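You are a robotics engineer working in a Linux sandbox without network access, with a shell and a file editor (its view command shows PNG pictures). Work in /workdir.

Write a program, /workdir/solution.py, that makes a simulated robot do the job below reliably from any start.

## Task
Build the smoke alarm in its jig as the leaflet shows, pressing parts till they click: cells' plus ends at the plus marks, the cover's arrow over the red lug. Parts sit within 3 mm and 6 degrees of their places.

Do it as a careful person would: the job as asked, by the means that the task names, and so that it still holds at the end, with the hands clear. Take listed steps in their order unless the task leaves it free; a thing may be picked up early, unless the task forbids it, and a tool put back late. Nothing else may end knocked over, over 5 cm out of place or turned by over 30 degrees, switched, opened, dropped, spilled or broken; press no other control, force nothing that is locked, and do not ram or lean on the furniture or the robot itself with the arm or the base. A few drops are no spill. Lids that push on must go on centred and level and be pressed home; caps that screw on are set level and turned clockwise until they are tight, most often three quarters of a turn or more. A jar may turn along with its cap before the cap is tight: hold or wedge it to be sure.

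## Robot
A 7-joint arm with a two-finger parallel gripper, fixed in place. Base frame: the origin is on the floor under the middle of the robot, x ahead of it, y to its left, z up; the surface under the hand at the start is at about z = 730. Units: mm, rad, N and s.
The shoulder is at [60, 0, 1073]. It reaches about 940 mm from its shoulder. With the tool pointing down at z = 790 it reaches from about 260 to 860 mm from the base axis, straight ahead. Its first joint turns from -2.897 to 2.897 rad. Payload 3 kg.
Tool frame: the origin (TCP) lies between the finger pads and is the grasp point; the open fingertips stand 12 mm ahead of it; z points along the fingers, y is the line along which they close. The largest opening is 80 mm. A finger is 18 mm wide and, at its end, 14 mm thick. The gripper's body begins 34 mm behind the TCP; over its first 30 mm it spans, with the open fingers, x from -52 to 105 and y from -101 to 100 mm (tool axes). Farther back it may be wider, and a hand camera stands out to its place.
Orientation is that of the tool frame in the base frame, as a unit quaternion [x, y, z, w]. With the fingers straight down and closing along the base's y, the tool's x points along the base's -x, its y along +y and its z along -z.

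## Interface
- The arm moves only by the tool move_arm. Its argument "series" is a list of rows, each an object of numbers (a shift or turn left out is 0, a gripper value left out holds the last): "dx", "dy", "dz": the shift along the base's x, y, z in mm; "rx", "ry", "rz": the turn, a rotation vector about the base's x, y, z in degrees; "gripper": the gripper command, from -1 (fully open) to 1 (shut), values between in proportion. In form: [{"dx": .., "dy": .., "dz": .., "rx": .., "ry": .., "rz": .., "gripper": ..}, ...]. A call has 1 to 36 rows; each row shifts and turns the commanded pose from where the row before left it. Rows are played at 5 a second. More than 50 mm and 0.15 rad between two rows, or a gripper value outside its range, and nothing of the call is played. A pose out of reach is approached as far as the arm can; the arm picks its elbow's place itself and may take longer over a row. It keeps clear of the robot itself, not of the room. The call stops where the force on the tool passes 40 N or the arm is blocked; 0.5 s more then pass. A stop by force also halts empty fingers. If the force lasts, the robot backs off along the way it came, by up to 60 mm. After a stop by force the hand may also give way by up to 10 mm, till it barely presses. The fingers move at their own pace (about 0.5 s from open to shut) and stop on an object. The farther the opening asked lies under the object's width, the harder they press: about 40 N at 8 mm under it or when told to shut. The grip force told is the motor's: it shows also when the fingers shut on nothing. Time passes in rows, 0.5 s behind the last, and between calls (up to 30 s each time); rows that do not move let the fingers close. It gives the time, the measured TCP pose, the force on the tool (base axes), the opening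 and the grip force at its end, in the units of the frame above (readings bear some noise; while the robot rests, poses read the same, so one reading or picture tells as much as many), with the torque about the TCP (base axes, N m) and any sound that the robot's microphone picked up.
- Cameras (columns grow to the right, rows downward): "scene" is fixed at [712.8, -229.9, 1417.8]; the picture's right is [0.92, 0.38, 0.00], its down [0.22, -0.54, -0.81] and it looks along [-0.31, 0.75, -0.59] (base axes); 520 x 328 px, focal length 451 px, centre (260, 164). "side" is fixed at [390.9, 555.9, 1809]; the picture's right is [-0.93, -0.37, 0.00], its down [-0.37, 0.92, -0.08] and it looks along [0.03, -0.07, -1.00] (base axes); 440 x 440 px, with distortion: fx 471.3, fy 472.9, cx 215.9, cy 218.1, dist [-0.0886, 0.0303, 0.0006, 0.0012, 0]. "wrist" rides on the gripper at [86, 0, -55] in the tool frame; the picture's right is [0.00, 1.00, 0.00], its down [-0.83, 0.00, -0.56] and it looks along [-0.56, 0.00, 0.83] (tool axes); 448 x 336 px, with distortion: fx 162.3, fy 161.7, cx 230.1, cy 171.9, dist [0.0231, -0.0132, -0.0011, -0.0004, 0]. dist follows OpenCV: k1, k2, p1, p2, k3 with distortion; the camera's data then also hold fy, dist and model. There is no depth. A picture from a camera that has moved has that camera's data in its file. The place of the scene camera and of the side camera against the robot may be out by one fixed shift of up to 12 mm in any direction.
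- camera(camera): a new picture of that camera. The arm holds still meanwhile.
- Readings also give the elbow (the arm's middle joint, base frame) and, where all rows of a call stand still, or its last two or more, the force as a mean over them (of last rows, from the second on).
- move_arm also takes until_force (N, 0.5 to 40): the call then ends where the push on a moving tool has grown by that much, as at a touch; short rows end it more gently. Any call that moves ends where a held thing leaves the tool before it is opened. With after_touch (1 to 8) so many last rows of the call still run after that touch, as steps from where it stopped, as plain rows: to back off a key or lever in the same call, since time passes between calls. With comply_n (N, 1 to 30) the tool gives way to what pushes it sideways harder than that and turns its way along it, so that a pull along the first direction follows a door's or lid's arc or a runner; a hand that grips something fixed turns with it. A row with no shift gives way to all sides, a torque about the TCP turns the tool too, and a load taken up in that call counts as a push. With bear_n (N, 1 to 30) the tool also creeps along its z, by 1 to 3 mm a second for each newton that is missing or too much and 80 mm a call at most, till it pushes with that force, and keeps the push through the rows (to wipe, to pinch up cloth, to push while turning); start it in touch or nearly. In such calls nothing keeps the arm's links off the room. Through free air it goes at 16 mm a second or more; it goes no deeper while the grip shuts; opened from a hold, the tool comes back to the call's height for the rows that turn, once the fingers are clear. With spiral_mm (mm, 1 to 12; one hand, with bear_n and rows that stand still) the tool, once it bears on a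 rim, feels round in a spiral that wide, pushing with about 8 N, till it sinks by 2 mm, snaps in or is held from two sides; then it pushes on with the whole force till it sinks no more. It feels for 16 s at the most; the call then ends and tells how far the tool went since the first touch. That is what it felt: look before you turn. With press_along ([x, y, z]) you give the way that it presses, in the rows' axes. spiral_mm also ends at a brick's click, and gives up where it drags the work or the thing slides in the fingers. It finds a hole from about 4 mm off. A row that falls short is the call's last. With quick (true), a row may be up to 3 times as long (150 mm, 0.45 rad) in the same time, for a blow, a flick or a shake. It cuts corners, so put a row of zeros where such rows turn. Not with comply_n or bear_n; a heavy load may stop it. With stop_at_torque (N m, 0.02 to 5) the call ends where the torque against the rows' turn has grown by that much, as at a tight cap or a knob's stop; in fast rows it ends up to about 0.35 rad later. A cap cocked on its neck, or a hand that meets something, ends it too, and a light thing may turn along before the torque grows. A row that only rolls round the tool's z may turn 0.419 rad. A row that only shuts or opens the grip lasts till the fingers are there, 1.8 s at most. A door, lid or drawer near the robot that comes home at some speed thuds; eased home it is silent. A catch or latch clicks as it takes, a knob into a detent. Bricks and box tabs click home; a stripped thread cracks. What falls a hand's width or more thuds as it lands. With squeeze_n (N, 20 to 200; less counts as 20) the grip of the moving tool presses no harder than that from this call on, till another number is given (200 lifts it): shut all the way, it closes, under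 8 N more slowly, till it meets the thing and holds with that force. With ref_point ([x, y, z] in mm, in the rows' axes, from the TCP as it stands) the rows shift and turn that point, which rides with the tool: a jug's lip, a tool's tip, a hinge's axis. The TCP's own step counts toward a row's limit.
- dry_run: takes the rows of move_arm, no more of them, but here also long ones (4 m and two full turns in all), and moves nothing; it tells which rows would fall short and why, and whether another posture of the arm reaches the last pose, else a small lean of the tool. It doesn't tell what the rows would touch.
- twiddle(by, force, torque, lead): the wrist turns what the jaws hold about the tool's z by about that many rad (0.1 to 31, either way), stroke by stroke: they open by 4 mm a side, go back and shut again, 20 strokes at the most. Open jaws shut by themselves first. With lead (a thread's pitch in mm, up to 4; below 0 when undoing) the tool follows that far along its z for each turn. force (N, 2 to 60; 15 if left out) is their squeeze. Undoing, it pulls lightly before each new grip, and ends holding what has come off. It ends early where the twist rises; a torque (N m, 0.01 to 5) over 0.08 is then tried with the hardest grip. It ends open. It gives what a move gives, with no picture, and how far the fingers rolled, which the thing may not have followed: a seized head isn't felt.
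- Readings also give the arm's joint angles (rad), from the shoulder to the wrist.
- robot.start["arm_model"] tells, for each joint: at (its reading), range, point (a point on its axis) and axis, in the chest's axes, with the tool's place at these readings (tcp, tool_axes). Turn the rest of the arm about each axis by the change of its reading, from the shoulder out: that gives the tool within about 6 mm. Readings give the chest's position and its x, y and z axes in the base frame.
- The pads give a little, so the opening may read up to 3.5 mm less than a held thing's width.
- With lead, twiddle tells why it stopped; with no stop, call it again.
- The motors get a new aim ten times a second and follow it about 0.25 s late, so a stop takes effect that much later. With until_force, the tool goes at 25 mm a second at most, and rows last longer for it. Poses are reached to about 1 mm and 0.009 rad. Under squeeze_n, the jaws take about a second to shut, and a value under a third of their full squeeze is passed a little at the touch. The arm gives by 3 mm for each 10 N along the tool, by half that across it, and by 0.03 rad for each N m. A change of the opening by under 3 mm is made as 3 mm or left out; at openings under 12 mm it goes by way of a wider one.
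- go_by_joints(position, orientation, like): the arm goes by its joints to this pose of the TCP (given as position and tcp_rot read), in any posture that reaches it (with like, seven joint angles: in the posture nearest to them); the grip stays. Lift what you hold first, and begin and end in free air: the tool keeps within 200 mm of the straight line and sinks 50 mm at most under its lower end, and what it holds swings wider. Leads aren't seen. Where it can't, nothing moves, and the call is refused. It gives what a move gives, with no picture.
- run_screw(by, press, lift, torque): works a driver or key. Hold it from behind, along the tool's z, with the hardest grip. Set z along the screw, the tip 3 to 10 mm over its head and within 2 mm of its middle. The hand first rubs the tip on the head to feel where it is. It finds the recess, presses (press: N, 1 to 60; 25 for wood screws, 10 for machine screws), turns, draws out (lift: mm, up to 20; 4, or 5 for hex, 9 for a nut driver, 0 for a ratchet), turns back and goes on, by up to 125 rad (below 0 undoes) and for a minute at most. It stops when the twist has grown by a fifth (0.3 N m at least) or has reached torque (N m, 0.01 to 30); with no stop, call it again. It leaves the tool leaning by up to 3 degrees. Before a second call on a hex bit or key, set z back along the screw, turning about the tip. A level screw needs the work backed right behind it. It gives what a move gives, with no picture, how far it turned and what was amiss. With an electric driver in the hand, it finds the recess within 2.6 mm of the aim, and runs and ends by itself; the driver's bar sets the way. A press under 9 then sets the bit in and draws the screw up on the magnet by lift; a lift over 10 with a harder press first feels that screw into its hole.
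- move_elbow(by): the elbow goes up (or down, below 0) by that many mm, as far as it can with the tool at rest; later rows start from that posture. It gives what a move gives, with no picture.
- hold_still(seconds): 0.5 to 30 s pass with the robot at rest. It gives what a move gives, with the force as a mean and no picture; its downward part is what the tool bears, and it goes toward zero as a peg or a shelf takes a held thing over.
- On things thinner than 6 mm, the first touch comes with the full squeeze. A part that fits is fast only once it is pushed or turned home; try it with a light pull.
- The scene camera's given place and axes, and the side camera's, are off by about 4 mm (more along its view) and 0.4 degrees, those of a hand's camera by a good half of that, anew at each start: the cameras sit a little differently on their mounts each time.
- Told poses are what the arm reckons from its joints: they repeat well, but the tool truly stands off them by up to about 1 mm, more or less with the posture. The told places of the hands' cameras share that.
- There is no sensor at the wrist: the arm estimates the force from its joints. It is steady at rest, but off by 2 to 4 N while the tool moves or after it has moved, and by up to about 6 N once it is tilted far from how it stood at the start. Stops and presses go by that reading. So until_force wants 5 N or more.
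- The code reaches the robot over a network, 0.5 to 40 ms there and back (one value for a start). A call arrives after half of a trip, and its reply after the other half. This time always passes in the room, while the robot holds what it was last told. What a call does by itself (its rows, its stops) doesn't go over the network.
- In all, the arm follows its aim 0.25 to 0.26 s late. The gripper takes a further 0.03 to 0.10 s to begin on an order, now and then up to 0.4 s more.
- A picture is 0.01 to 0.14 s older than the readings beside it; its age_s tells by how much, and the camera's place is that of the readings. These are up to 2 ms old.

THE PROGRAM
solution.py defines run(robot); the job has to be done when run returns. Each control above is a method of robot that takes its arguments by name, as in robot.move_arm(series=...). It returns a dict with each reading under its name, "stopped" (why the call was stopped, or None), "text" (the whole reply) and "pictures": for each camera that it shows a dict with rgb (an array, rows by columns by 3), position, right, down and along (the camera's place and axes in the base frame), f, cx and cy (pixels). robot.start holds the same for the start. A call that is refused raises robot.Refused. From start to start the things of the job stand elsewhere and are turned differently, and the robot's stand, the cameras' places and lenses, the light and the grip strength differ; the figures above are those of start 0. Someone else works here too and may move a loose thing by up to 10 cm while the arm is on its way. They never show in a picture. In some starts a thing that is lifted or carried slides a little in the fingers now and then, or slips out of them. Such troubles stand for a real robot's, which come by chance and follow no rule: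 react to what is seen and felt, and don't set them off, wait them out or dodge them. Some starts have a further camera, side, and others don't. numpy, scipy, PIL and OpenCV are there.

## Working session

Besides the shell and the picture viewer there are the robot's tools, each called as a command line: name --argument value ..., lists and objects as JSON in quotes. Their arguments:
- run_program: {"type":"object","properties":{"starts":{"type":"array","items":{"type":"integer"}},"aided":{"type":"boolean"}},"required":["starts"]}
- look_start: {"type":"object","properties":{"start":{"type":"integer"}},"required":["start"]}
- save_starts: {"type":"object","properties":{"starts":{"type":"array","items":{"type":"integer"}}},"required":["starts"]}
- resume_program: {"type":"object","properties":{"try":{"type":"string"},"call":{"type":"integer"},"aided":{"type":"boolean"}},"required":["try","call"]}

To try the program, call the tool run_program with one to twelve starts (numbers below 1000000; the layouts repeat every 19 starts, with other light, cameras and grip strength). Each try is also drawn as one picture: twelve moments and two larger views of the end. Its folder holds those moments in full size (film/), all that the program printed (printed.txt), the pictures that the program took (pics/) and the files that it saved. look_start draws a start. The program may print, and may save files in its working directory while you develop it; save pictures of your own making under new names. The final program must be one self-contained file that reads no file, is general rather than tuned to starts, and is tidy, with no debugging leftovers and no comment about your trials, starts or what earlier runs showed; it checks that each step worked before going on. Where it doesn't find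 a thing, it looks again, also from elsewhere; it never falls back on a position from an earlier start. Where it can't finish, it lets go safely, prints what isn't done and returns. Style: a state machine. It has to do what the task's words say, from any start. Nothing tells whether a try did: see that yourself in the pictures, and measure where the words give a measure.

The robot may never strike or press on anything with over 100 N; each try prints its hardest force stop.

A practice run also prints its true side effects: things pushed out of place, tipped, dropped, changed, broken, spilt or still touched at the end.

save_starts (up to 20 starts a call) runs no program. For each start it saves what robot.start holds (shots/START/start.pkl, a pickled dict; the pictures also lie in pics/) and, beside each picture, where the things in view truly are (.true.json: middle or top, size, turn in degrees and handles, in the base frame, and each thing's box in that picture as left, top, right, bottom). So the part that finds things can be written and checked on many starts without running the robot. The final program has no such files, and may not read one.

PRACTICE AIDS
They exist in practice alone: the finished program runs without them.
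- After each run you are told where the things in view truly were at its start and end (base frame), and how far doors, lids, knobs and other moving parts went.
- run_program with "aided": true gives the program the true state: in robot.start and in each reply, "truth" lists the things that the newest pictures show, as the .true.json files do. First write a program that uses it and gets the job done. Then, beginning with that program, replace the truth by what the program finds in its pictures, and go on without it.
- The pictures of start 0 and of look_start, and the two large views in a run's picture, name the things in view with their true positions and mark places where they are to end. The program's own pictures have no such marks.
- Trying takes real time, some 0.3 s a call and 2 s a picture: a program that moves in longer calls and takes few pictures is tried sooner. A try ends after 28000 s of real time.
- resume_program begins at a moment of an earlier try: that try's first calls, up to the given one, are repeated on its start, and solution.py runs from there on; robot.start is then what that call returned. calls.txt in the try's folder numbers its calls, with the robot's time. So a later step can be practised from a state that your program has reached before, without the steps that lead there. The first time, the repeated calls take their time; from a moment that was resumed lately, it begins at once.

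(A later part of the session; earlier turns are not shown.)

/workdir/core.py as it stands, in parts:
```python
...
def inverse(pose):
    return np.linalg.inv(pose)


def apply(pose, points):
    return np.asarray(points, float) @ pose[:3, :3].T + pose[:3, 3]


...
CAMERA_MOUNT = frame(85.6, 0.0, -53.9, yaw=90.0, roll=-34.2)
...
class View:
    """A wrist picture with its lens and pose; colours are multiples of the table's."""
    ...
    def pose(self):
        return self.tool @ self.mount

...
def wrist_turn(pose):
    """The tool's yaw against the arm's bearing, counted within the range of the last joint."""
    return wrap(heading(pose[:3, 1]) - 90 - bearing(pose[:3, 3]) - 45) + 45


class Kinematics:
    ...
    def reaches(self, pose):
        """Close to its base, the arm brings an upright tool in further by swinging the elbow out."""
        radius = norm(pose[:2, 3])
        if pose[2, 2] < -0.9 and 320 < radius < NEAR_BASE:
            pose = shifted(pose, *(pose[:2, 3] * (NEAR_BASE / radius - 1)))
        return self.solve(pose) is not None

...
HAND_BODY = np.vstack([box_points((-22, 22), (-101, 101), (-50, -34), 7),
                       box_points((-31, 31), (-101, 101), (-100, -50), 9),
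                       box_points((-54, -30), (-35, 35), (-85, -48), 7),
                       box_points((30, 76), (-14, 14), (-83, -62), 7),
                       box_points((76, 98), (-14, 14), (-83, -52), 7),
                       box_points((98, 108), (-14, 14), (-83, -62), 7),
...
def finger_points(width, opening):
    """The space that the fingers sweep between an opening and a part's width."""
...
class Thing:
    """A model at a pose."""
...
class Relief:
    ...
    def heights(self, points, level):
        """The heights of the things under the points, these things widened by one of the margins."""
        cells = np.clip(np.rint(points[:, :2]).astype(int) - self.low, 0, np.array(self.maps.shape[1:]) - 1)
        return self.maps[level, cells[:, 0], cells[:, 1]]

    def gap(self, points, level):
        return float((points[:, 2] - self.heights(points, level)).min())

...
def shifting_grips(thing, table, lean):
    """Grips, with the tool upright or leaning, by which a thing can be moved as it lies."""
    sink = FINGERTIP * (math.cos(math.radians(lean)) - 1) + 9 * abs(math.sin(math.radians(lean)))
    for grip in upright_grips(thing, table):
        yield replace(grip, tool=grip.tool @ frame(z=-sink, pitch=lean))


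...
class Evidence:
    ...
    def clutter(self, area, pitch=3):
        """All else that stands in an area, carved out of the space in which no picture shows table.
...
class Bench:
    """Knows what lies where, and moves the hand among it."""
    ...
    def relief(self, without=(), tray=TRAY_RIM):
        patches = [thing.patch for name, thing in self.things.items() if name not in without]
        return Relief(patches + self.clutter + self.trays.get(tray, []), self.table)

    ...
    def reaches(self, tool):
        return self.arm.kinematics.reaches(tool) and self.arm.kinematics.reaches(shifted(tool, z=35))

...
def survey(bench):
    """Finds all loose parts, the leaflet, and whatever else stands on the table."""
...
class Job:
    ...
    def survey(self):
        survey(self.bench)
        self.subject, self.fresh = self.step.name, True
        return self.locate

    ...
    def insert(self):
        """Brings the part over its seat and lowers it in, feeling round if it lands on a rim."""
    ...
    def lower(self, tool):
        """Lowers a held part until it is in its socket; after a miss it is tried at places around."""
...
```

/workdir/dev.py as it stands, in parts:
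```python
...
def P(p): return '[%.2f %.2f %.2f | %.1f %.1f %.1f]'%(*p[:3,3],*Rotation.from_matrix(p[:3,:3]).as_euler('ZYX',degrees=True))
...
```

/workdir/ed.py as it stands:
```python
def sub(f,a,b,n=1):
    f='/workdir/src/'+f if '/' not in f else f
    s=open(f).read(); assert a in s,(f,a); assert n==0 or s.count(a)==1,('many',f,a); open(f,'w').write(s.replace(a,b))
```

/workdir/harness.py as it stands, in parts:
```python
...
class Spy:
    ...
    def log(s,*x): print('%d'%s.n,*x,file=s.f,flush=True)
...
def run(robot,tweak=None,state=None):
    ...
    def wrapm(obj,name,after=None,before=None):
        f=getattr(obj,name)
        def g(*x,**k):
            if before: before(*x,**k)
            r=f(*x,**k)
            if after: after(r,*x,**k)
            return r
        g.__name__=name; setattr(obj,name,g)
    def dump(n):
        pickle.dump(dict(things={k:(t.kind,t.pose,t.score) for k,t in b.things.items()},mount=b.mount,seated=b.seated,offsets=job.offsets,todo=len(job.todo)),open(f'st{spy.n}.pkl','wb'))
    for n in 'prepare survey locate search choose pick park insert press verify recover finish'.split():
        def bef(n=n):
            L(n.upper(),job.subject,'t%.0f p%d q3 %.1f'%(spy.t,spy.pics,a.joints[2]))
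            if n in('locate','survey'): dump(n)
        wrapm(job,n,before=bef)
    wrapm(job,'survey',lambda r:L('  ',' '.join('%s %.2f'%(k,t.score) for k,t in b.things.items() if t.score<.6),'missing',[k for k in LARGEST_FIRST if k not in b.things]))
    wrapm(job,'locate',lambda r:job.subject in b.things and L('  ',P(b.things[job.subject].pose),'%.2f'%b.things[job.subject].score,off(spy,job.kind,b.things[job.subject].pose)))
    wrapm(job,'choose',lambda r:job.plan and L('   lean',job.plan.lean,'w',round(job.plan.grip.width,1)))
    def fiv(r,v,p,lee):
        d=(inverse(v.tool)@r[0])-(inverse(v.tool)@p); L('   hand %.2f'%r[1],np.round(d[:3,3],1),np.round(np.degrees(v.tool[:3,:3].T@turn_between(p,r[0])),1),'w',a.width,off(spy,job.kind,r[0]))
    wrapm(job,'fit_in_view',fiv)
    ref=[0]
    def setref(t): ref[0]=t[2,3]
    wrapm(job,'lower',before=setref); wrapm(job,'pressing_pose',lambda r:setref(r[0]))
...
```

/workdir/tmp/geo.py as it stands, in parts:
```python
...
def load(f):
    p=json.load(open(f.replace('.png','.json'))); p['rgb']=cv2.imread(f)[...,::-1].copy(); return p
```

```bash
cd /workdir; cut -c1-150 runs/027_start42/log.txt | head -70
```

```text
0 PREPARE shell t0 p0 q3 0.0
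18    feel True z 752.3 dz 752.3 F [-3. -2.  4.]
19 SURVEY shell t28 p8 q3 0.3
36    board 0.56 first cell 0.49 second cell 0.34 missing []
36 LOCATE shell t51 p16 q3 -0.3
43    [376.26 744.92 730.10 | -37.7 0.0 0.0] 0.93 truth d[-3.3 -3.9  0.4] yaw -38.0 tilt 0 z[730.0, 746.0]
43 CHOOSE shell t74 p19 q3 0.5
43    lean None w 3.0
43 PICK shell t74 p19 q3 0.5
52    feel False z 749.6 dz 749.6 F [-2.  0.  2.]
55    hand 0.58 [-1.   1.  -0.3] [-0.  -0.6  0. ] w 3.2 truth d[-1.7 -5.3  0.2] yaw -39.0 tilt 0 z[730.0, 746.0]
56 INSERT shell t91 p21 q3 -0.1
58    hand 0.62 [-0.3 -0.3 -0.7] [-0.1  0.2  0.3] w 3.2 truth d[ 2.6  4.  -0.7] yaw 133.0 tilt 1 z[757.0, 775.0]
65    feel True z 761.1 dz 2.5 F [-1. -1.  2.]
68 PRESS shell t109 p22 q3 0.4
68 VERIFY shell t109 p22 q3 0.4
73    refit shell 0.34 [-0.74 -0.46 0.00 | 0.0 0.0 -0.0] 
73    verify shell 0.85 [-0.29 -1.20 2.70 | 0.9 -0.5 -1.7] truth d[3.1 3.6 0.7] yaw 134.0 tilt 2 z[740.0, 762.0]
73 >> shell: seated
73 LOCATE board t115 p24 q3 0.0
79    [194.63 615.05 741.76 | -38.1 8.5 0.9] 0.68 truth d[ 0.3 -1.   6.7] yaw -38.0 tilt 8 z[733.0, 769.0]
79 CHOOSE board t126 p27 q3 0.7
79    lean None w 12.6
79 PICK board t126 p27 q3 0.7
88    feel False z 755.4 dz -3.2 F [-2. -0. -1.]
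91    hand 0.89 [-0.1  0.2  0. ] [-0.2  0.2 -1. ] w 11.6 truth d[ 1.3 -1.   6.6] yaw -37.0 tilt 8 z[733.0, 769.0]
92 INSERT board t142 p29 q3 0.3
94    hand 0.47 [-0.  -0.1 -1.2] [ 0.  -0.7  0.3] w 11.9 truth d[-1.8 -2.3 -2.4] yaw 132.0 tilt 2 z[762.0, 786.0]
97    feel True z 771.4 dz 3.6 F [-2.  1.  2.]
100    feel True z 770.8 dz 3.0 F [-1. -1.  2.]
104    feel True z 770.2 dz 2.4 F [-1. -1.  1.]
107 PRESS board t164 p30 q3 -0.4
107 VERIFY board t164 p30 q3 -0.4
112    refit shell 0.29 [-0.55 -0.37 0.00 | 0.0 0.0 -0.0] 
112    refit board 0.34 [-0.66 -1.13 0.00 | -2.3 0.0 0.0] 
112    verify board 0.74 [-1.45 -0.31 2.85 | -2.6 0.2 -1.5] truth d[-0.2 -0.2  0.4] yaw 132.0 tilt 2 z[749.0, 770.0]
112 >> board: seated
112 SURVEY chamber t170 p32 q3 0.0
129    first cell 0.51 second cell 0.41 missing []
129 LOCATE chamber t196 p40 q3 -0.3
133    [170.33 553.52 739.35 | 89.6 0.0 -180.0] 0.61 truth d[165.7  45.5   0.3] yaw -89.0 tilt 0 z[730.0, 740.0]
133 CHOOSE chamber t213 p42 q3 0.3
133    lean 50.0 w 39.1
133 PICK chamber t213 p42 q3 0.3
140    feel True z 750.5 dz -17.3 F [-1.  0. -1.]
140 >> chamber: the fingers met something on the way down
140 RECOVER chamber t221 p43 q3 0.6
143 SURVEY chamber t224 p43 q3 0.7
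160    first cell 0.49 second cell 0.41 missing []
160 LOCATE chamber t249 p51 q3 0.2
164    [257.89 575.47 739.35 | 168.1 0.0 180.0] 0.64 truth d[78.1 23.5  0.3] yaw -89.0 tilt 0 z[730.0, 740.0]
164 CHOOSE chamber t266 p53 q3 0.7
164    lean 50.0 w 39.1
164 PICK chamber t266 p53 q3 0.7
168    feel False z 745.4 dz -22.4 F [-1.  1.  0.]
171    hand 0.67 [-0.4  0.6 -0.4] [ 0.6  0.7 -1.5] w 40.0 truth d[78.  23.4 -0.3] yaw -89.0 tilt 0 z[730.0, 740.0]
172     STOP stopped in row 3: the force on the tool passed its limit at 48 N (the readings are from after the stop); the c [0.5, 4.4, 0.4] w 40.0
172 >> chamber: the arm stopped: stopped in row 3: the force on the tool passed its limit at 48 N (the readings are from after the stop); the commande
172 RECOVER chamber t275 p55 q3 0.9
173     STOP stopped in row 4: the force on the tool passed its limit at 57 N (the readings are from after the stop); the c [3.8, 1.7, 1.8] w 40.0
173 >> chamber: the arm stopped: stopped in row 4: the force on the tool passed its limit at 57 N (the readings are from after the stop); the commande
173 RECOVER chamber t277 p55 q3 0.9
174     STOP stopped in row 4: the force on the tool passed its limit at 55 N (the readings are from after the stop); the c [3.0, 8.0, -0.2] w 40.0
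174 >> chamber: the arm stopped: stopped in row 4: the force on the tool passed its limit at 55 N (the readings are from after the stop); the commande
174 RECOVER chamber t278 p55 q3 0.9
175     STOP stopped in row 4: the force on the tool passed its limit at 56 N (the readings are from after the stop); the c [-0.6, 3.4, -1.1] w 18.6
175 >> chamber: the arm stopped: stopped in row 4: the force on the tool passed its limit at 56 N (the readings are from after the stop); the commande
175 RECOVER chamber t279 p55 q3 0.9
178 SURVEY chamber t282 p55 q3 1.0
195    first cell 0.42 second cell 0.40 missing []
```

```bash
cd /workdir; grep -n "receiver: seated" runs/027_start39/log.txt; awk '/receiver: seated/{f=1} f' runs/027_start39/log.txt | cut -c1-150 | head -70
```

```text
129:306 >> receiver: seated
306 >> receiver: seated
306 LOCATE pipe t411 p76 q3 -0.0
310    [527.24 490.15 735.66 | -8.7 90.0 0.0] 0.91 truth d[-1.   0.9  0.3] yaw -9.0 tilt 90 z[730.0, 742.0]
310 CHOOSE pipe t419 p78 q3 0.5
310 >> pipe: there is no room to take it
310 RECOVER pipe t419 p78 q3 0.5
313 SURVEY pipe t422 p78 q3 0.5
329     missing []
329 LOCATE pipe t441 p86 q3 0.6
333    [527.18 490.03 735.66 | -8.4 90.0 0.0] 0.91 truth d[-0.9  1.   0.3] yaw -9.0 tilt 90 z[730.0, 742.0]
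333 CHOOSE pipe t456 p88 q3 -0.0
333 >> pipe: there is no room to take it
333 RECOVER pipe t456 p88 q3 -0.0
336 SURVEY pipe t460 p88 q3 -0.0
352     missing []
352 LOCATE pipe t476 p96 q3 0.3
356    [527.39 490.26 735.66 | -9.0 90.0 0.0] 0.93 truth d[-1.1  0.9  0.3] yaw -9.0 tilt 90 z[730.0, 742.0]
356 CHOOSE pipe t492 p98 q3 -0.3
356 >> pipe: there is no room to take it
356 RECOVER pipe t492 p98 q3 -0.3
359 SURVEY pipe t495 p98 q3 -0.3
375     missing []
375 LOCATE pipe t512 p106 q3 0.0
379    [527.29 490.00 735.66 | -8.6 90.0 0.0] 0.91 truth d[-1.   1.   0.3] yaw -9.0 tilt 90 z[730.0, 742.0]
379 CHOOSE pipe t528 p108 q3 -0.4
379 >> pipe: there is no room to take it
379 RECOVER pipe t528 p108 q3 -0.4
382 SURVEY pipe t531 p108 q3 -0.5
398     missing []
398 LOCATE pipe t548 p116 q3 -0.2
402    [527.13 490.13 735.66 | -8.6 90.0 0.0] 0.91 truth d[-0.9  0.9  0.3] yaw -9.0 tilt 90 z[730.0, 742.0]
402 CHOOSE pipe t564 p118 q3 -0.6
402 >> pipe: there is no room to take it
402 RECOVER pipe t564 p118 q3 -0.6
405 SURVEY pipe t568 p118 q3 -0.6
421     missing []
421 LOCATE pipe t584 p126 q3 -0.4
425    [527.44 490.04 735.66 | -9.0 90.0 0.0] 0.88 truth d[-1.2  1.1  0.3] yaw -9.0 tilt 90 z[730.0, 742.0]
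425 CHOOSE pipe t599 p128 q3 -0.7
425 >> pipe: there is no room to take it
425 RECOVER pipe t599 p128 q3 -0.7
428 SURVEY pipe t603 p128 q3 -0.7
444     missing []
444 LOCATE pipe t621 p136 q3 -0.5
448    [527.40 490.30 735.66 | -8.9 90.0 0.0] 0.92 truth d[-1.1  0.8  0.3] yaw -9.0 tilt 90 z[730.0, 742.0]
448 CHOOSE pipe t636 p138 q3 -0.7
448 >> pipe: there is no room to take it
448 RECOVER pipe t636 p138 q3 -0.7
451 SURVEY pipe t640 p138 q3 -0.7
467     missing []
467 LOCATE pipe t657 p146 q3 -0.6
471    [527.35 490.13 735.66 | -8.7 90.0 0.0] 0.90 truth d[-1.1  0.9  0.3] yaw -9.0 tilt 90 z[730.0, 742.0]
471 CHOOSE pipe t672 p148 q3 -0.8
471 >> pipe: there is no room to take it
471 FINISH pipe t672 p148 q3 -0.8
472 >> not done: pipe
472 >> not done: radio
472 >> not done: horn
472 >> not done: screen
472 >> not done: lid
472 >> not done: first cell
472 >> not done: second cell
472 >> not done: cover
472 >> not done: button
472 >> not done: cap
```

```bash
cd /workdir; cat sh.py; ls runs/027_start42/pics | grep png | head -12 | tr '\n' ' '; python3 sh.py 027_start42 0,1,2,3,4,7
```

```text
import sys,glob,cv2,numpy as np
# usage: sh.py run idx,idx,... [x0 y0 x1 y1 scale]
D=sorted(glob.glob('/workdir/runs/*'))[-1] if sys.argv[1]=='-' else glob.glob('/workdir/runs/%s*'%sys.argv[1])[0]
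fs=sorted(glob.glob(D+'/pics/*_wrist.png'),key=lambda f:int(f.split('/')[-1].split('_')[0]))
sel=[fs[int(i)] for i in sys.argv[2].split(',')] if sys.argv[2]!='all' else fs
x0,y0,x1,y1,s=[int(x) for x in sys.argv[3:8]] if len(sys.argv)>3 else (0,0,448,336,1)
ims=[]
for f in sel:
    im=cv2.resize(cv2.imread(f)[y0:y1,x0:x1],None,fx=s,fy=s,interpolation=cv2.INTER_CUBIC)
    cv2.putText(im,f.split('/')[-1][:-10],(3,14),0,.5,(0,0,255),1); ims.append(im)
n=max(1,min(len(ims),1500//ims[0].shape[1]))
while len(ims)%n: ims.append(0*ims[0])
cv2.imwrite('/workdir/tmp/a.png',np.vstack([np.hstack(ims[i:i+n]) for i in range(0,len(ims),n)]))
000_scene.png 000_side.png 000_wrist.png 002_wrist.png 005_wrist.png 007_wrist.png 009_wrist.png 012_wrist.png 014_wrist.png 017_wrist.png 019_wrist.png 026_wrist.png 
```

View /workdir/tmp/a.png

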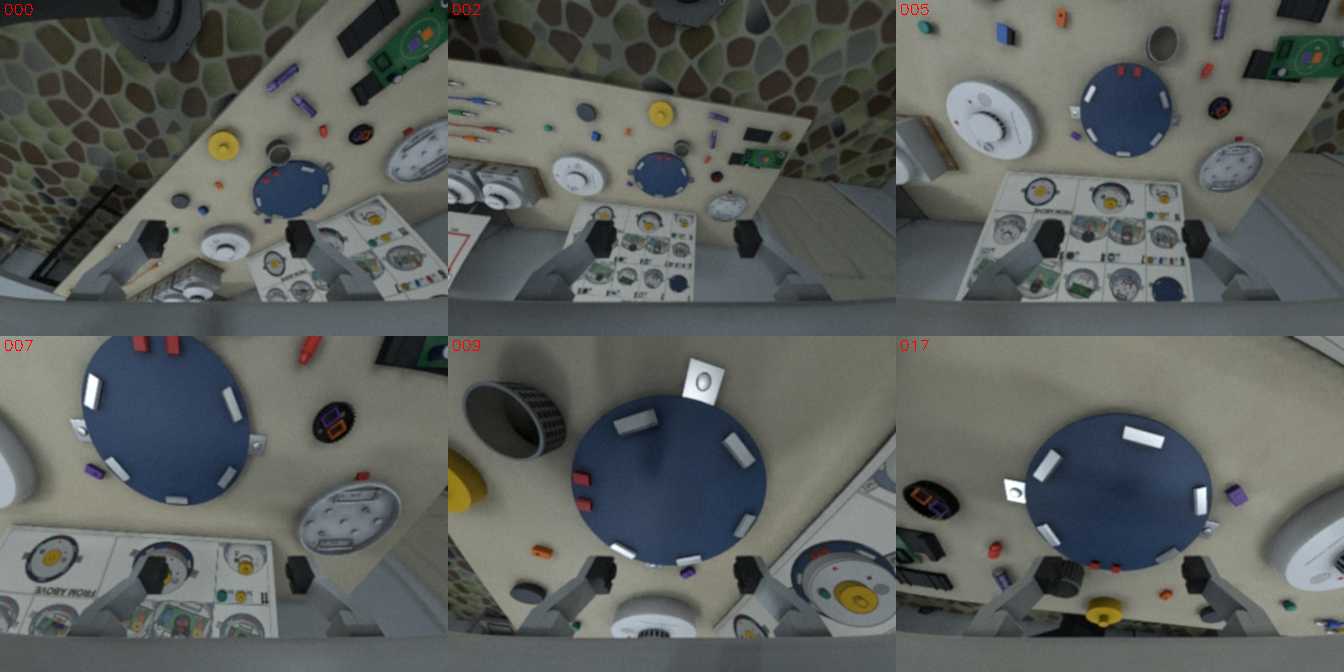

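```bash
cd /workdir; export OMP_NUM_THREADS=1; cat runs/027_start39/pics/310_wrist.json | head -c 900; echo; cat > tmp/rp.py <<'E'
import sys,glob,json,pickle,cv2,re; sys.path.insert(0,'/workdir')
import warnings; warnings.filterwarnings("ignore")
import core
from core import *
from dev import P
def rdir(r): return glob.glob('/workdir/runs/%s'%r)[0]
def calls(r): return sorted(int(f.split('/')[-1].split('_')[0]) for f in glob.glob(rdir(r)+'/pics/*_wrist.png'))
def view(r,n,width=80,mount=CAMERA_MOUNT):
    f=rdir(r)+'/pics/%03d_wrist'%n; j=json.load(open(f+'.json')); j['rgb']=cv2.imread(f+'.png')[...,::-1]
    return View(j,width,mount)
class R:
    Refused=KeyError
    def __init__(s): s.start=pickle.load(open('/workdir/shots/0/start.pkl','rb'))
def bench(r,n):
    S=pickle.load(open(rdir(r)+'/st%d.pkl'%n,'rb')); b=Bench(R())
    b.things={k:Thing(*v) for k,v in S['things'].items()}; b.mount=S['mount']; b.seated=S['seated']
    for k in('clutter','trays','bare'):
        if k in S: setattr(b,k,S[k])
    return b,S
def resurvey(b,r,ns):
    V=[view(r,n,80,b.mount) for n in ns]; core.survey_views=lambda b:V; survey(b); return V
def draw_relief(b,f='/workdir/tmp/a.png',without=(),half=(420,260),c=(0,0),s=1.5):
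    rel=b.relief(without); y,x=np.mgrid[c[1]+half[1]:c[1]-half[1]:-1/s,c[0]-half[0]:c[0]+half[0]:1/s]
    h=rel.heights(apply(b.jig,np.c_[x.ravel(),y.ravel(),0*x.ravel()]),0).reshape(x.shape)
    im=cv2.applyColorMap(np.clip((h-b.table)*4+20,0,255).astype(np.uint8),cv2.COLORMAP_JET); im[h==0]=255
    cv2.imwrite(f,im)
E
cat > tmp/d2.py <<'E'
from rp import *
r='027_start39'; b,S=bench(r,329); ns=[n for n in calls(r) if 313<n<=329]; print(ns)
resurvey(b,r,ns); draw_relief(b)
t=b.things['pipe']; print(P(inverse(b.jig)@t.pose),P(inverse(b.jig)@b.things['leaflet'].pose))
rel=b.relief(['pipe'])
for lean in (0,30,-25):
  for g in shifting_grips(t,b.table,lean):
    tool=t.pose@g.tool; body,fi=apply(tool,HAND_BODY),apply(tool,finger_points(g.width,g.opening))
    print(lean,round(g.width),round(wrist_turn(tool)),b.reaches(tool),'body %.0f fing %.1f table %.1f %.1f'%(rel.gap(body,2),rel.gap(fi,0),body[:,2].min()-b.table,fi[:,2].min()-b.table))
E
cd tmp; python3 d2.py | awk 'NR<3 || (NR%3==1)'
```

```text
[315, 318]cat: runs/027_start39/pics/310_wrist.json: No such file or directory
Traceback (most recent call last):
  File "/workdir/tmp/d2.py", line 4, in <module>
    t=b.things['pipe']; print(P(inverse(b.jig)@t.pose),P(inverse(b.jig)@b.things['leaflet'].pose))
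      ~~~~~~~~^^^^^^^^
KeyError: 'pipe'
```

View /workdir/tmp/a.png

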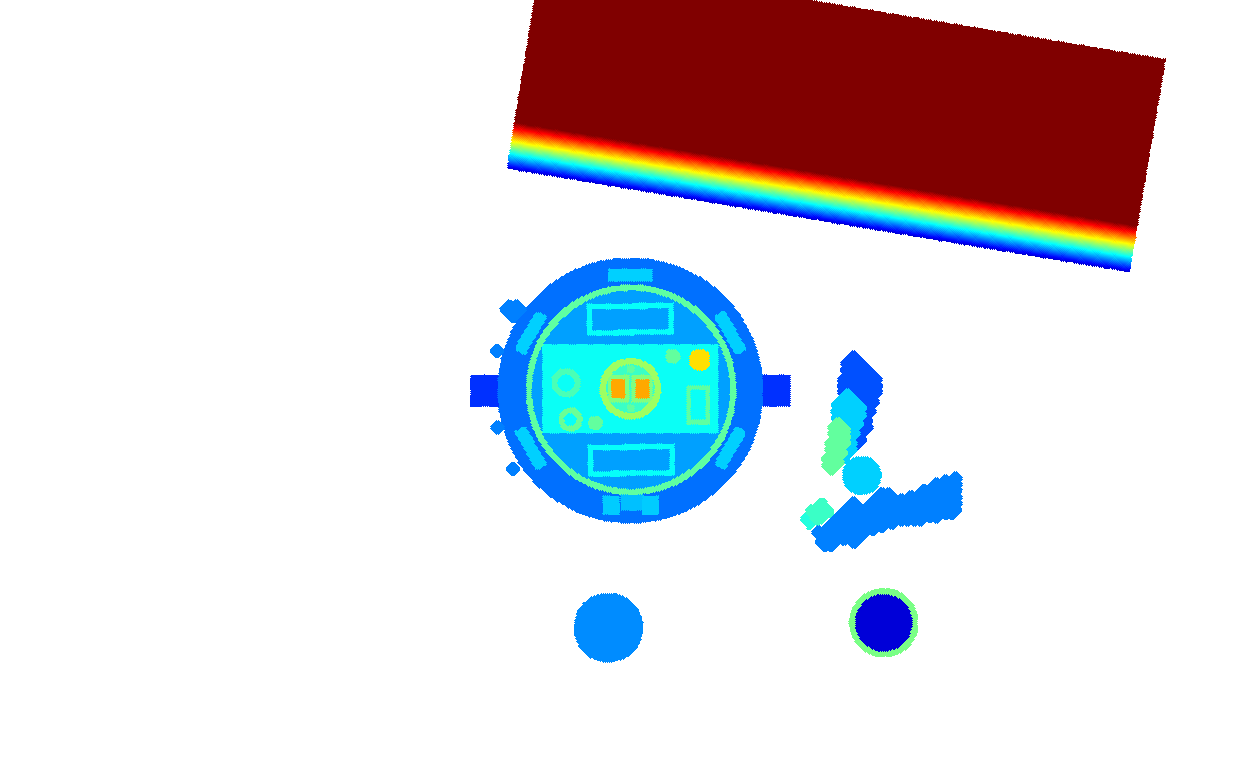

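```bash
cd /workdir; ls runs/027_start39/pics | grep wrist.png | sed 's/_wrist.png//' | tr '\n' ' '; echo; grep camera runs/027_start39/calls.txt | cut -d' ' -f1 | tr '\n' ' '; cat runs/027_start39/pics/315_wrist.json | head -c 700
```

```text
000 002 004 007 009 012 014 017 019 026 028 030 033 035 037 040 042 045 047 050 059 064 068 083 086 088 091 093 097 101 105 126 129 131 133 135 138 140 142 144 147 150 152 161 165 169 186 188 191 193 201 205 208 217 219 226 230 234 242 244 250 254 257 273 275 277 280 288 292 297 305 307 311 315 318 342 344 346 349 354 356 358 360 362 364 366 369 371 373 378 380 383 385 387 389 391 393 395 398 403 405 407 409 411 413 415 417 420 422 427 429 431 433 435 437 439 441 444 446 451 453 455 457 459 461 463 465 468 470 475 477 479 481 483 485 487 489 492 494 499 501 503 505 507 509 511 513 516 518 
2 4 6 8 10 12 14 16 21 23 25 27 29 31 33 35 37 39 41 49 53 56 69 71 73 75 77 80 84 87 106 108 110 112 114 116 118 120 122 124 126 128 136 140 143 159 161 163 165 172 176 179 187 189 195 199 202 210 212 217 221 224 239 241 243 245 253 257 261 269 271 274 278 281 304 306 308 310 315 317 319 321 323 325 327 329 331 333 338 340 342 344 346 348 350 352 354 356 361 363 365 367 369 371 373 375 377 379 384 386 388 390 392 394 396 398 400 402 407 409 411 413 415 417 419 421 423 425 430 432 434 436 438 440 442 444 446 448 453 455 457 459 461 463 465 467 469 471 {"position": [455.3, 231.7, 804.2], "right": [0.0003, 1.0, 0.0039], "down": [0.8298, -0.0024, 0.5579], "along": [0.5579, 0.0031, -0.8298], "f": 162.3, "cx": 230.1, "cy": 171.9, "fy": 161.7, "dist": [0.0231, -0.0132, -0.0011, -0.0004, 0], "model": "radial", "age_s": 0.024}
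```

```bash
cd /workdir; export OMP_NUM_THREADS=1; python3 - <<'E'
from ed import sub
sub('/workdir/tmp/rp.py','''def calls(r): return sorted(int(f.split('/')[-1].split('_')[0]) for f in glob.glob(rdir(r)+'/pics/*_wrist.png'))
''','''def picnos(r): return sorted(int(f.split('/')[-1].split('_')[0]) for f in glob.glob(rdir(r)+'/pics/*_wrist.png'))[1:]
def calls(r): return [int(l.split()[0]) for l in open(rdir(r)+'/calls.txt') if l.split()[-1]=='camera']
def picfile(r,n): return rdir(r)+'/pics/%03d_wrist'%picnos(r)[calls(r).index(n)]
''')
sub('/workdir/tmp/rp.py',"f=rdir(r)+'/pics/%03d_wrist'%n;","f=picfile(r,n);")
sub('/workdir/harness.py',"seated=b.seated,offsets","seated=b.seated,bare=b.bare,offsets")
sub('/workdir/harness.py',"    wrapm(job,'survey',lambda r:L(","    wrapm(job,'survey',lambda r:np.savez_compressed(f'clutter{spy.n}',low=b.clutter[0][0],h=b.clutter[0][1][0].astype(np.float16)))\n    wrapm(job,'survey',lambda r:L(")
E
cat > pc.py <<'E'
import sys; sys.path.insert(0,'/workdir/tmp')
from rp import *
# usage: pc.py RUN call,call,..|a-b [x0 y0 x1 y1 scale]  (call numbers as in log.txt)
r=sys.argv[1]; C=calls(r); sel=[]
for w in sys.argv[2].split(','):
    a,b=(w.split('-')*2)[:2]; sel+=[n for n in C if int(a)<=n<=int(b)]
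x0,y0,x1,y1,s=[int(x) for x in sys.argv[3:8]] if len(sys.argv)>3 else (0,0,448,336,1)
ims=[]
for n in sel:
    im=cv2.resize(cv2.imread(picfile(r,n)+'.png')[y0:y1,x0:x1],None,fx=s,fy=s,interpolation=cv2.INTER_CUBIC)
    cv2.putText(im,str(n),(3,14),0,.5,(0,0,255),1); ims.append(im)
n=max(1,min(len(ims),1500//ims[0].shape[1]))
while len(ims)%n: ims.append(0*ims[0])
cv2.imwrite('/workdir/tmp/a.png',np.vstack([np.hstack(ims[i:i+n]) for i in range(0,len(ims),n)]))
E
cd tmp; python3 d2.py | awk 'NR<3 || (NR%3==1)'
```

```text
[315, 317, 319, 321, 323, 325, 327, 329]
[-64.85 79.92 5.46 | 36.0 90.0 0.0] [-86.32 136.83 0.00 | -4.4 0.0 62.0]
0 11 -55 True body -34 fing -8.5 table 47.7 1.5
0 11 126 True body -48 fing -8.5 table 47.7 1.5
0 22 36 True body -16 fing -8.5 table 47.7 1.5
0 22 215 False body -33 fing 731.7 table 47.7 1.5
30 11 -55 True body -73 fing -8.5 table 31.1 1.5
30 11 126 True body -15 fing -8.5 table 31.1 1.5
30 22 36 True body -62 fing -2.5 table 31.1 1.5
30 22 215 False body 5 fing 19.5 table 31.1 1.5
-25 11 -55 True body -5 fing -8.5 table 22.1 1.5
-25 11 126 True body -80 fing -8.5 table 22.1 1.5
-25 22 36 True body -16 fing 3.2 table 22.1 1.5
-25 22 215 False body -93 fing 36.2 table 22.1 1.5
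```

View /workdir/tmp/a.png

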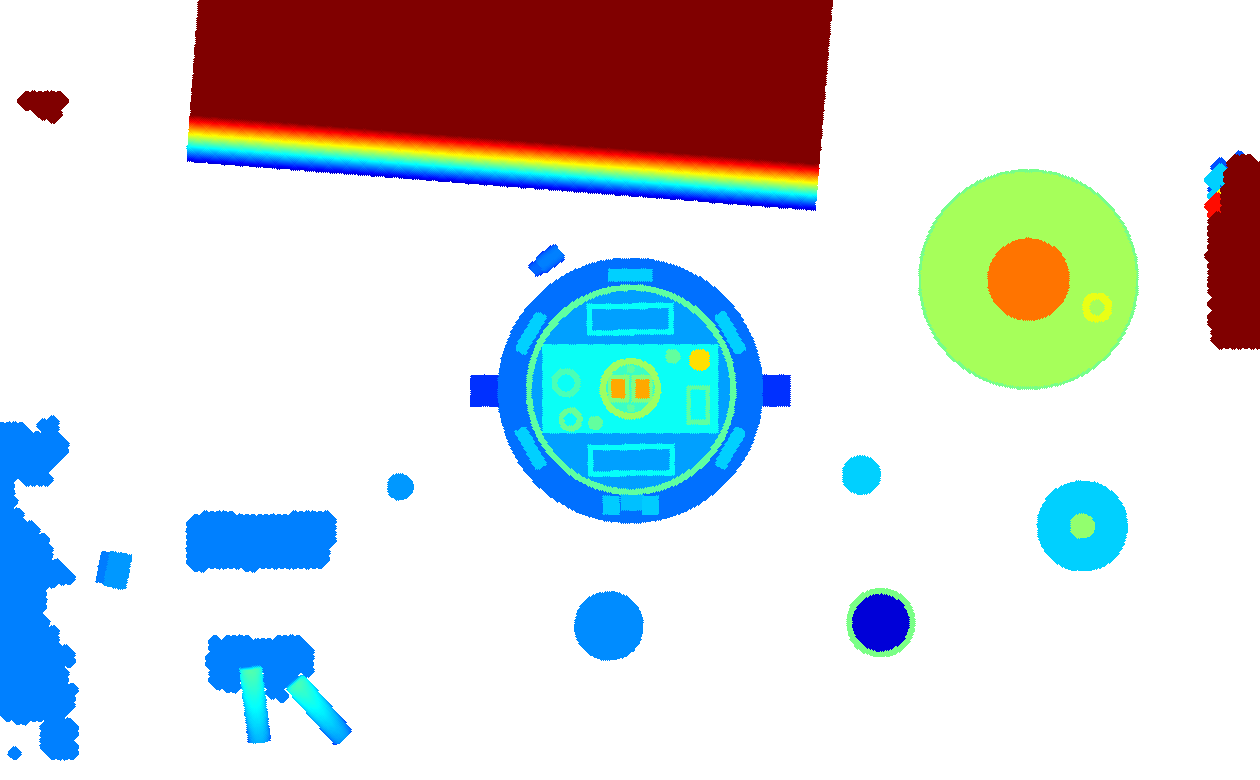

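```bash
cd /workdir; cat > sm.py <<'E'
import sys,glob,re
# condensed log: one line per part
for D in sorted(glob.glob('/workdir/runs/%s*'%sys.argv[1])):
    L=open(D+'/log.txt').read().split('\n'); print('==',D.split('/')[-1]); out=[]; st=''; nf=0
    for l in L:
        w=l.split()
        if len(w)<2 or not w[0].isdigit():
            if l.strip(): out.append('\n!'+l[:120])
            continue
        k=w[1]
        if k.isupper() and k!='STOP':
            if nf>1: out.append('hops%d'%(nf-1))
            nf=0; st=k
            if k in('SURVEY','SEARCH','PARK','RECOVER') or k=='PRESS' and w[2] not in('shell','board','screen','first','second','pipe'): out.append(k.lower()+'@'+w[0])
        elif k=='feel' and st=='INSERT': nf+=1
        elif k=='>>':
            t=l.split('>> ')[1]
            if t.endswith('seated'):
                if out: print('  ',t[:-8],w[0],' '.join(out))
                out=[]
            elif not t.startswith('not done'): out.append('<<'+t[:60]+'>>')
        elif k=='STOP': out.append('STOP@'+w[0]+' '+' '.join(w[2:14]).replace('the force on the tool','F'))
        elif k=='heard' and w[2]!='snap': out.append('heard '+w[2])
        elif k=='hand':
            d=[float(x) for x in re.findall(r'-?\d+\.\d*',l.split('[',1)[1].split('w')[0])]
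            if float(w[2])<0.4 and st=='INSERT' or max(map(abs,d[:3]))>1.7 or max(map(abs,d[3:]))>2.5: out.append('hand@%s %s %s'%(w[0],w[2],d))
        elif 'missing' in l and '[]' not in l: out.append(l.split('missing')[1])
        elif st=='LOCATE' and '|' in l and float(l.split('] ')[1].split()[0])<0.65: out.append('score@'+w[0]+' '+l.split('] ')[1].split()[0])
    if out: print('   END',' '.join(out)[:900])
E
python3 sm.py 027_start4[01]; grep -h "pushed\|heard" runs/027_start4[01]/log.txt | awk '{print $2,$3,$5,$6,$7}' | tr '\n' ';' | cut -c1-1800
```

```text
== 027_start40
   shell 103 survey@19 <<shell: the fingers did not close on it>> recover@49 survey@52
   chamber 208 survey@139 press@191
   emitter 267 park@224
   receiver 352 park@284 hand@286 0.80 [-0.0, -0.1, -0.2, -0.1, 3.1, -0.0] park@309
   pipe 432 park@369 hops1
   radio 507 park@449 press@486
   screen 621 hand@565 0.25 [-0.0, 0.1, -0.2, -0.5, -0.0, 0.0] hops9
   second cell 762 survey@702
   cap 883 hops4
== 027_start41
   shell 64 survey@19
   board 146 survey@70 park@105
   chamber 217 survey@146 press@198
   emitter 307 park@234 park@259
   receiver 416 park@324 park@345 park@368
   pipe 509 park@431 park@454
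   radio 593 park@523 park@546
   second cell 814 survey@758
   cover 871 hops1 press@854
   cap 982 STOP@925 stopped in row 8: the held thing left the tool; the commanded <<cap: the arm stopped: stopped in row 8: the held thing left >> recover@925 survey@928
pushed 21 2.0  ;heard snap [-7.0, -8.9, 22.5];pushed 38 -2.1  ;pushed 21 1.1  ;heard snap [0.1, 0.6, 1.0];heard snap [-3.9, -2.7, 11.5];pushed 21 0.4  ;heard snap [-1.8, -3.9, 21.0];pushed 38 -0.5  ;pushed 21 1.5  ;heard snap [-6.3, -7.2, 26.2];pushed 38 0.6  ;heard snap [-5.2, -2.9, 14.6];pushed 21 0.5  ;heard snap [-7.6, -6.3, 14.5];pushed 21 0.2  ;heard snap [-1.6, -1.7, 10.2];pushed 38 0.6  ;heard snap [-3.0, -2.4, 12.6];pushed 38 0.9  ;heard snap [-5.4, -4.1, 19.1];pushed 21 0.3  ;heard snap [-3.9, -3.8, 11.1];pushed 21 0.2  ;heard snap [-3.9, -3.2, 15.1];pushed 21 0.5  ;pushed 21 1.7  ;heard snap [-5.1, -4.3, 24.0];pushed 38 -2.2  ;heard snap [-2.5, -2.0, 16.5];pushed 21 0.4  ;heard snap [-2.2, -2.9, 18.4];pushed 21 1.2  ;heard snap [1.7, -0.5, 20.0];pushed 38 -0.2  ;heard snap [-1.4, -1.6, 18.7];pushed 21 0.5  ;heard snap [-0.1, -2.5, 13.6];pushed 21 0.3  ;heard snap [-1.3, -3.3, 17.6];pushed 21 0.4  ;heard snap [-8.2, -6.7, 20.5];pushed 38 0.8  ;heard snap [-0.3, 1.7, 1.2];pushed 38 0.8  ;pushed 21 1.6  ;heard snap [-5.4, -4.7, 21.1];pushed 38 0.4  ;heard snap [-1.9, -3.6, 13.0];pushed 21 0.0  ;heard snap [-4.3, -5.5, 19.8];pushed 21 0.4  ;
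```

```bash
cd /workdir; sed -n '4,16p' runs/027_start40/log.txt | cut -c1-150; awk '$1>=540 && $1<=621' runs/027_start40/log.txt | cut -c1-130 | grep -v refit; awk '$1>=905' runs/027_start41/log.txt | cut -c1-130 | grep -v refit; awk '$1>=70 && $1<=146' runs/027_start41/log.txt | cut -c1-130 | grep -v refit
```

```text
35    chamber 0.58 first cell 0.56 second cell 0.52 missing []
35 LOCATE shell t47 p16 q3 0.2
41    [281.67 743.09 730.10 | 54.3 0.0 0.0] 0.92 truth d[ 2.3 -2.1  0.4] yaw 54.0 tilt 0 z[730.0, 746.0]
41 CHOOSE shell t70 p19 q3 -0.2
41    lean None w 3.0
41 PICK shell t70 p19 q3 -0.2
47    feel False z 749.6 dz 749.6 F [-0. -0.  2.]
49 >> shell: the fingers did not close on it
49 RECOVER shell t81 p20 q3 0.2
52 SURVEY shell t84 p20 q3 0.2
68    chamber 0.58 first cell 0.57 second cell 0.52 missing []
68 LOCATE shell t101 p28 q3 0.2
74    [346.17 727.60 730.10 | 52.6 0.0 0.0] 0.92 truth d[ 2.8 -2.6  0.4] yaw 52.0 tilt 0 z[730.0, 746.0]
541 VERIFY horn t693 p117 q3 0.0
546    verify horn 0.83 [0.22 -0.15 0.17 | 30.0 -0.3 0.0] truth d[-0.7  0.8  0. ] yaw 66.0 tilt 0 z[750.0, 766.0]
546 >> horn: seated
546 LOCATE screen t699 p119 q3 -0.4
550    [522.97 332.07 730.10 | 0.3 0.0 0.0] 0.77 truth d[-0.9  0.9 -0.3] yaw 157.0 tilt 0 z[730.0, 757.0]
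550 CHOOSE screen t705 p121 q3 -0.0
550    lean None w 44.6
550 PICK screen t705 p121 q3 -0.0
559    feel False z 755.0 dz -13.8 F [-2. -0.  0.]
562    hand 0.36 [-0.2 -0.9 -0.4] [ 0.   0.3 -0. ] w 43.2 truth d[-0.7 -0.1  0.2] yaw 156.0 tilt 0 z[730.0, 757.0]
563 INSERT screen t717 p123 q3 -0.0
565    hand 0.25 [-0.   0.1 -0.2] [-0.5 -0.   0. ] w 43.2 truth d[-0.3  0.3 -0. ] yaw -174.0 tilt 0 z[770.0, 798.0]
572    feel True z 786.2 dz 10.8 F [-1. -1.  2.]
576    feel True z 785.7 dz 10.3 F [-1. -0.  1.]
580    feel True z 785.9 dz 10.5 F [-1. -0.  0.]
582    feel True z 785.9 dz 10.5 F [-2. -1.  0.]
586    feel True z 785.6 dz 10.2 F [-1. -1. -0.]
590    feel True z 785.6 dz 10.2 F [-1. -2.  1.]
594    feel True z 785.7 dz 10.3 F [-1. -0.  2.]
598    feel True z 786.0 dz 10.6 F [-1. -1.  1.]
602    feel True z 785.7 dz 10.3 F [-0. -1.  1.]
606    feel True z 775.0 dz -0.4 F [-2. -1.  1.]
609 PRESS screen t765 p124 q3 0.1
615    feel True z 789.1 dz 0.6 F [-1. -1.  1.]
616 VERIFY screen t773 p124 q3 0.1
621    verify screen 0.86 [0.35 1.26 2.33 | 75.0 -0.9 0.3] truth d[-1.1  0.6 -2.4] yaw -175.0 tilt 0 z[750.0, 777.0]
621 >> screen: seated
621 LOCATE lid t779 p126 q3 -0.2
905 VERIFY button t1175 p194 q3 0.3
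910    verify button 0.67 [0.96 -0.15 -0.23 | 46.2 0.8 0.3] truth d[0.2 0.  0.8] yaw -143.0 tilt 0 z[776.0, 789.0]
910 >> button: seated
910 LOCATE cap t1181 p196 q3 -0.1
914    [679.53 193.56 730.10 | 3.8 0.0 0.0] 0.97 truth d[ 0.5  0.4 -0.1] yaw -51.0 tilt 0 z[730.0, 758.0]
914 CHOOSE cap t1189 p198 q3 0.2
914    lean None w 15.0
914 PICK cap t1189 p198 q3 0.2
920    feel False z 759.6 dz -35.9 F [1. 1. 1.]
923    hand 0.99 [-0.2  0.7 -0. ] [-0.  -0.1  0. ] w 14.5 truth d[ 0.4 -0.3 -0.1] yaw -51.0 tilt 0 z[730.0, 758.0]
924 INSERT cap t1197 p200 q3 0.2
925     STOP stopped in row 8: the held thing left the tool; the commanded pose is now the measured one [0.1, 0.9, 1.1] w 0.0
925 >> cap: the arm stopped: stopped in row 8: the held thing left the tool; the commanded pose is now the measured one
925 RECOVER cap t1199 p200 q3 0.2
928 SURVEY cap t1202 p200 q3 0.3
944     missing []
944 LOCATE cap t1221 p208 q3 0.5
948    [643.93 278.34 730.10 | 3.1 0.0 0.0] 0.98 truth d[ 0.1 -0.3 -0.1] yaw -45.0 tilt 0 z[730.0, 758.0]
948 CHOOSE cap t1232 p210 q3 -0.1
948    lean None w 15.0
948 PICK cap t1232 p210 q3 -0.1
957    feel False z 760.2 dz -35.3 F [1. 1. 1.]
960    hand 0.99 [-0.3  1.1 -0.3] [-0.  -0.1 -0. ] w 14.5 truth d[ 0.2 -0.2 -0.4] yaw -45.0 tilt 0 z[730.0, 758.0]
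961 INSERT cap t1246 p212 q3 0.2
963    hand 0.97 [-0.1  0.   0.3] [-0.1 -0.9 -0. ] w 14.5 truth d[ 0.2 -0.8 -0. ] yaw -19.0 tilt 0 z[802.0, 830.0]
967    feel True z 808.3 dz 1.9 F [-1.  1.  2.]
973     heard snap F [-4.3, -5.5, 19.8]
974    pushed 21 dz 0.4
977 VERIFY cap t1265 p213 q3 0.3
982    verify cap 0.97 [0.09 0.00 0.19 | 75.1 0.3 0.2] truth d[0.5 0.1 0.4] yaw -19.0 tilt 0 z[777.0, 805.0]
982 >> cap: seated
982 FINISH None t1272 p215 q3 -0.1
70    [346.97 575.36 741.78 | 125.8 7.8 -1.3] 0.71 truth d[-0.9  0.6  6.3] yaw 126.0 tilt 8 z[733.0, 769.0]
70 SURVEY board t109 p27 q3 0.6
86     missing []
86 LOCATE board t130 p35 q3 0.4
92    [347.06 575.46 741.49 | 125.8 7.8 -1.2] 0.70 truth d[-1.   0.5  6.5] yaw 126.0 tilt 8 z[733.0, 769.0]
92 CHOOSE board t151 p38 q3 -0.2
92    lean 30 w 12.6
92 PICK board t151 p38 q3 -0.2
101    feel False z 757.6 dz -1.2 F [1. 1. 2.]
104    hand 0.84 [-0.7 -0.1 -0.3] [ 0.2 -0.1 -0.3] w 11.7 truth d[-0.7 -0.2  6.7] yaw 126.0 tilt 8 z[733.0, 768.0]
105 PARK board t169 p40 q3 0.1
107    hand 0.91 [ 0.   0.1 -0.1] [-0.1 -0.1 -0.1] w 11.7 truth d[-0.1 -1.2 -0.2] yaw 126.0 tilt 0 z[755.0, 773.0]
108    feel False z 756.8 dz -2.0 F [1. 0. 1.]
109    feel True z 752.8 dz -6.0 F [ 1. -1.  1.]
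112 LOCATE board t180 p41 q3 0.1
119    [356.33 656.33 730.10 | 126.2 0.0 -0.0] 0.81 truth d[-0.3 -0.3 -0.5] yaw 126.0 tilt 0 z[730.0, 749.0]
119 CHOOSE board t193 p44 q3 -0.2
119    lean None w 12.6
119 PICK board t193 p44 q3 -0.2
127    feel False z 750.0 dz -8.8 F [-0.  1.  1.]
130    hand 0.85 [ 0.3 -0.3 -0.3] [-0.1 -0.1 -0.6] w 11.5 truth d[-0.1 -0.9 -0.8] yaw 127.0 tilt 0 z[730.0, 749.0]
131 INSERT board t208 p46 q3 0.2
133    hand 0.69 [ 0.  -0.1 -0. ] [-0.2 -0.   0. ] w 11.5 truth d[ 0.3 -0.3 -0.2] yaw -46.0 tilt 0 z[766.0, 785.0]
138    feel True z 768.4 dz 0.5 F [2. 0. 1.]
141 PRESS board t223 p47 q3 -0.3
141 VERIFY board t223 p47 q3 -0.3
146    verify board 0.78 [-0.19 0.03 -0.29 | -0.3 -0.1 0.5] truth d[ 0.7  0.  -0.2] yaw -46.0 tilt 0 z[748.0, 767.0]
146 >> board: seated
146 SURVEY chamber t230 p49 q3 0.1
```

```bash
cd /workdir; python3 pc.py 027_start40 39-52,563-565 100 100 360 300 1
```

```text
(no output)
```

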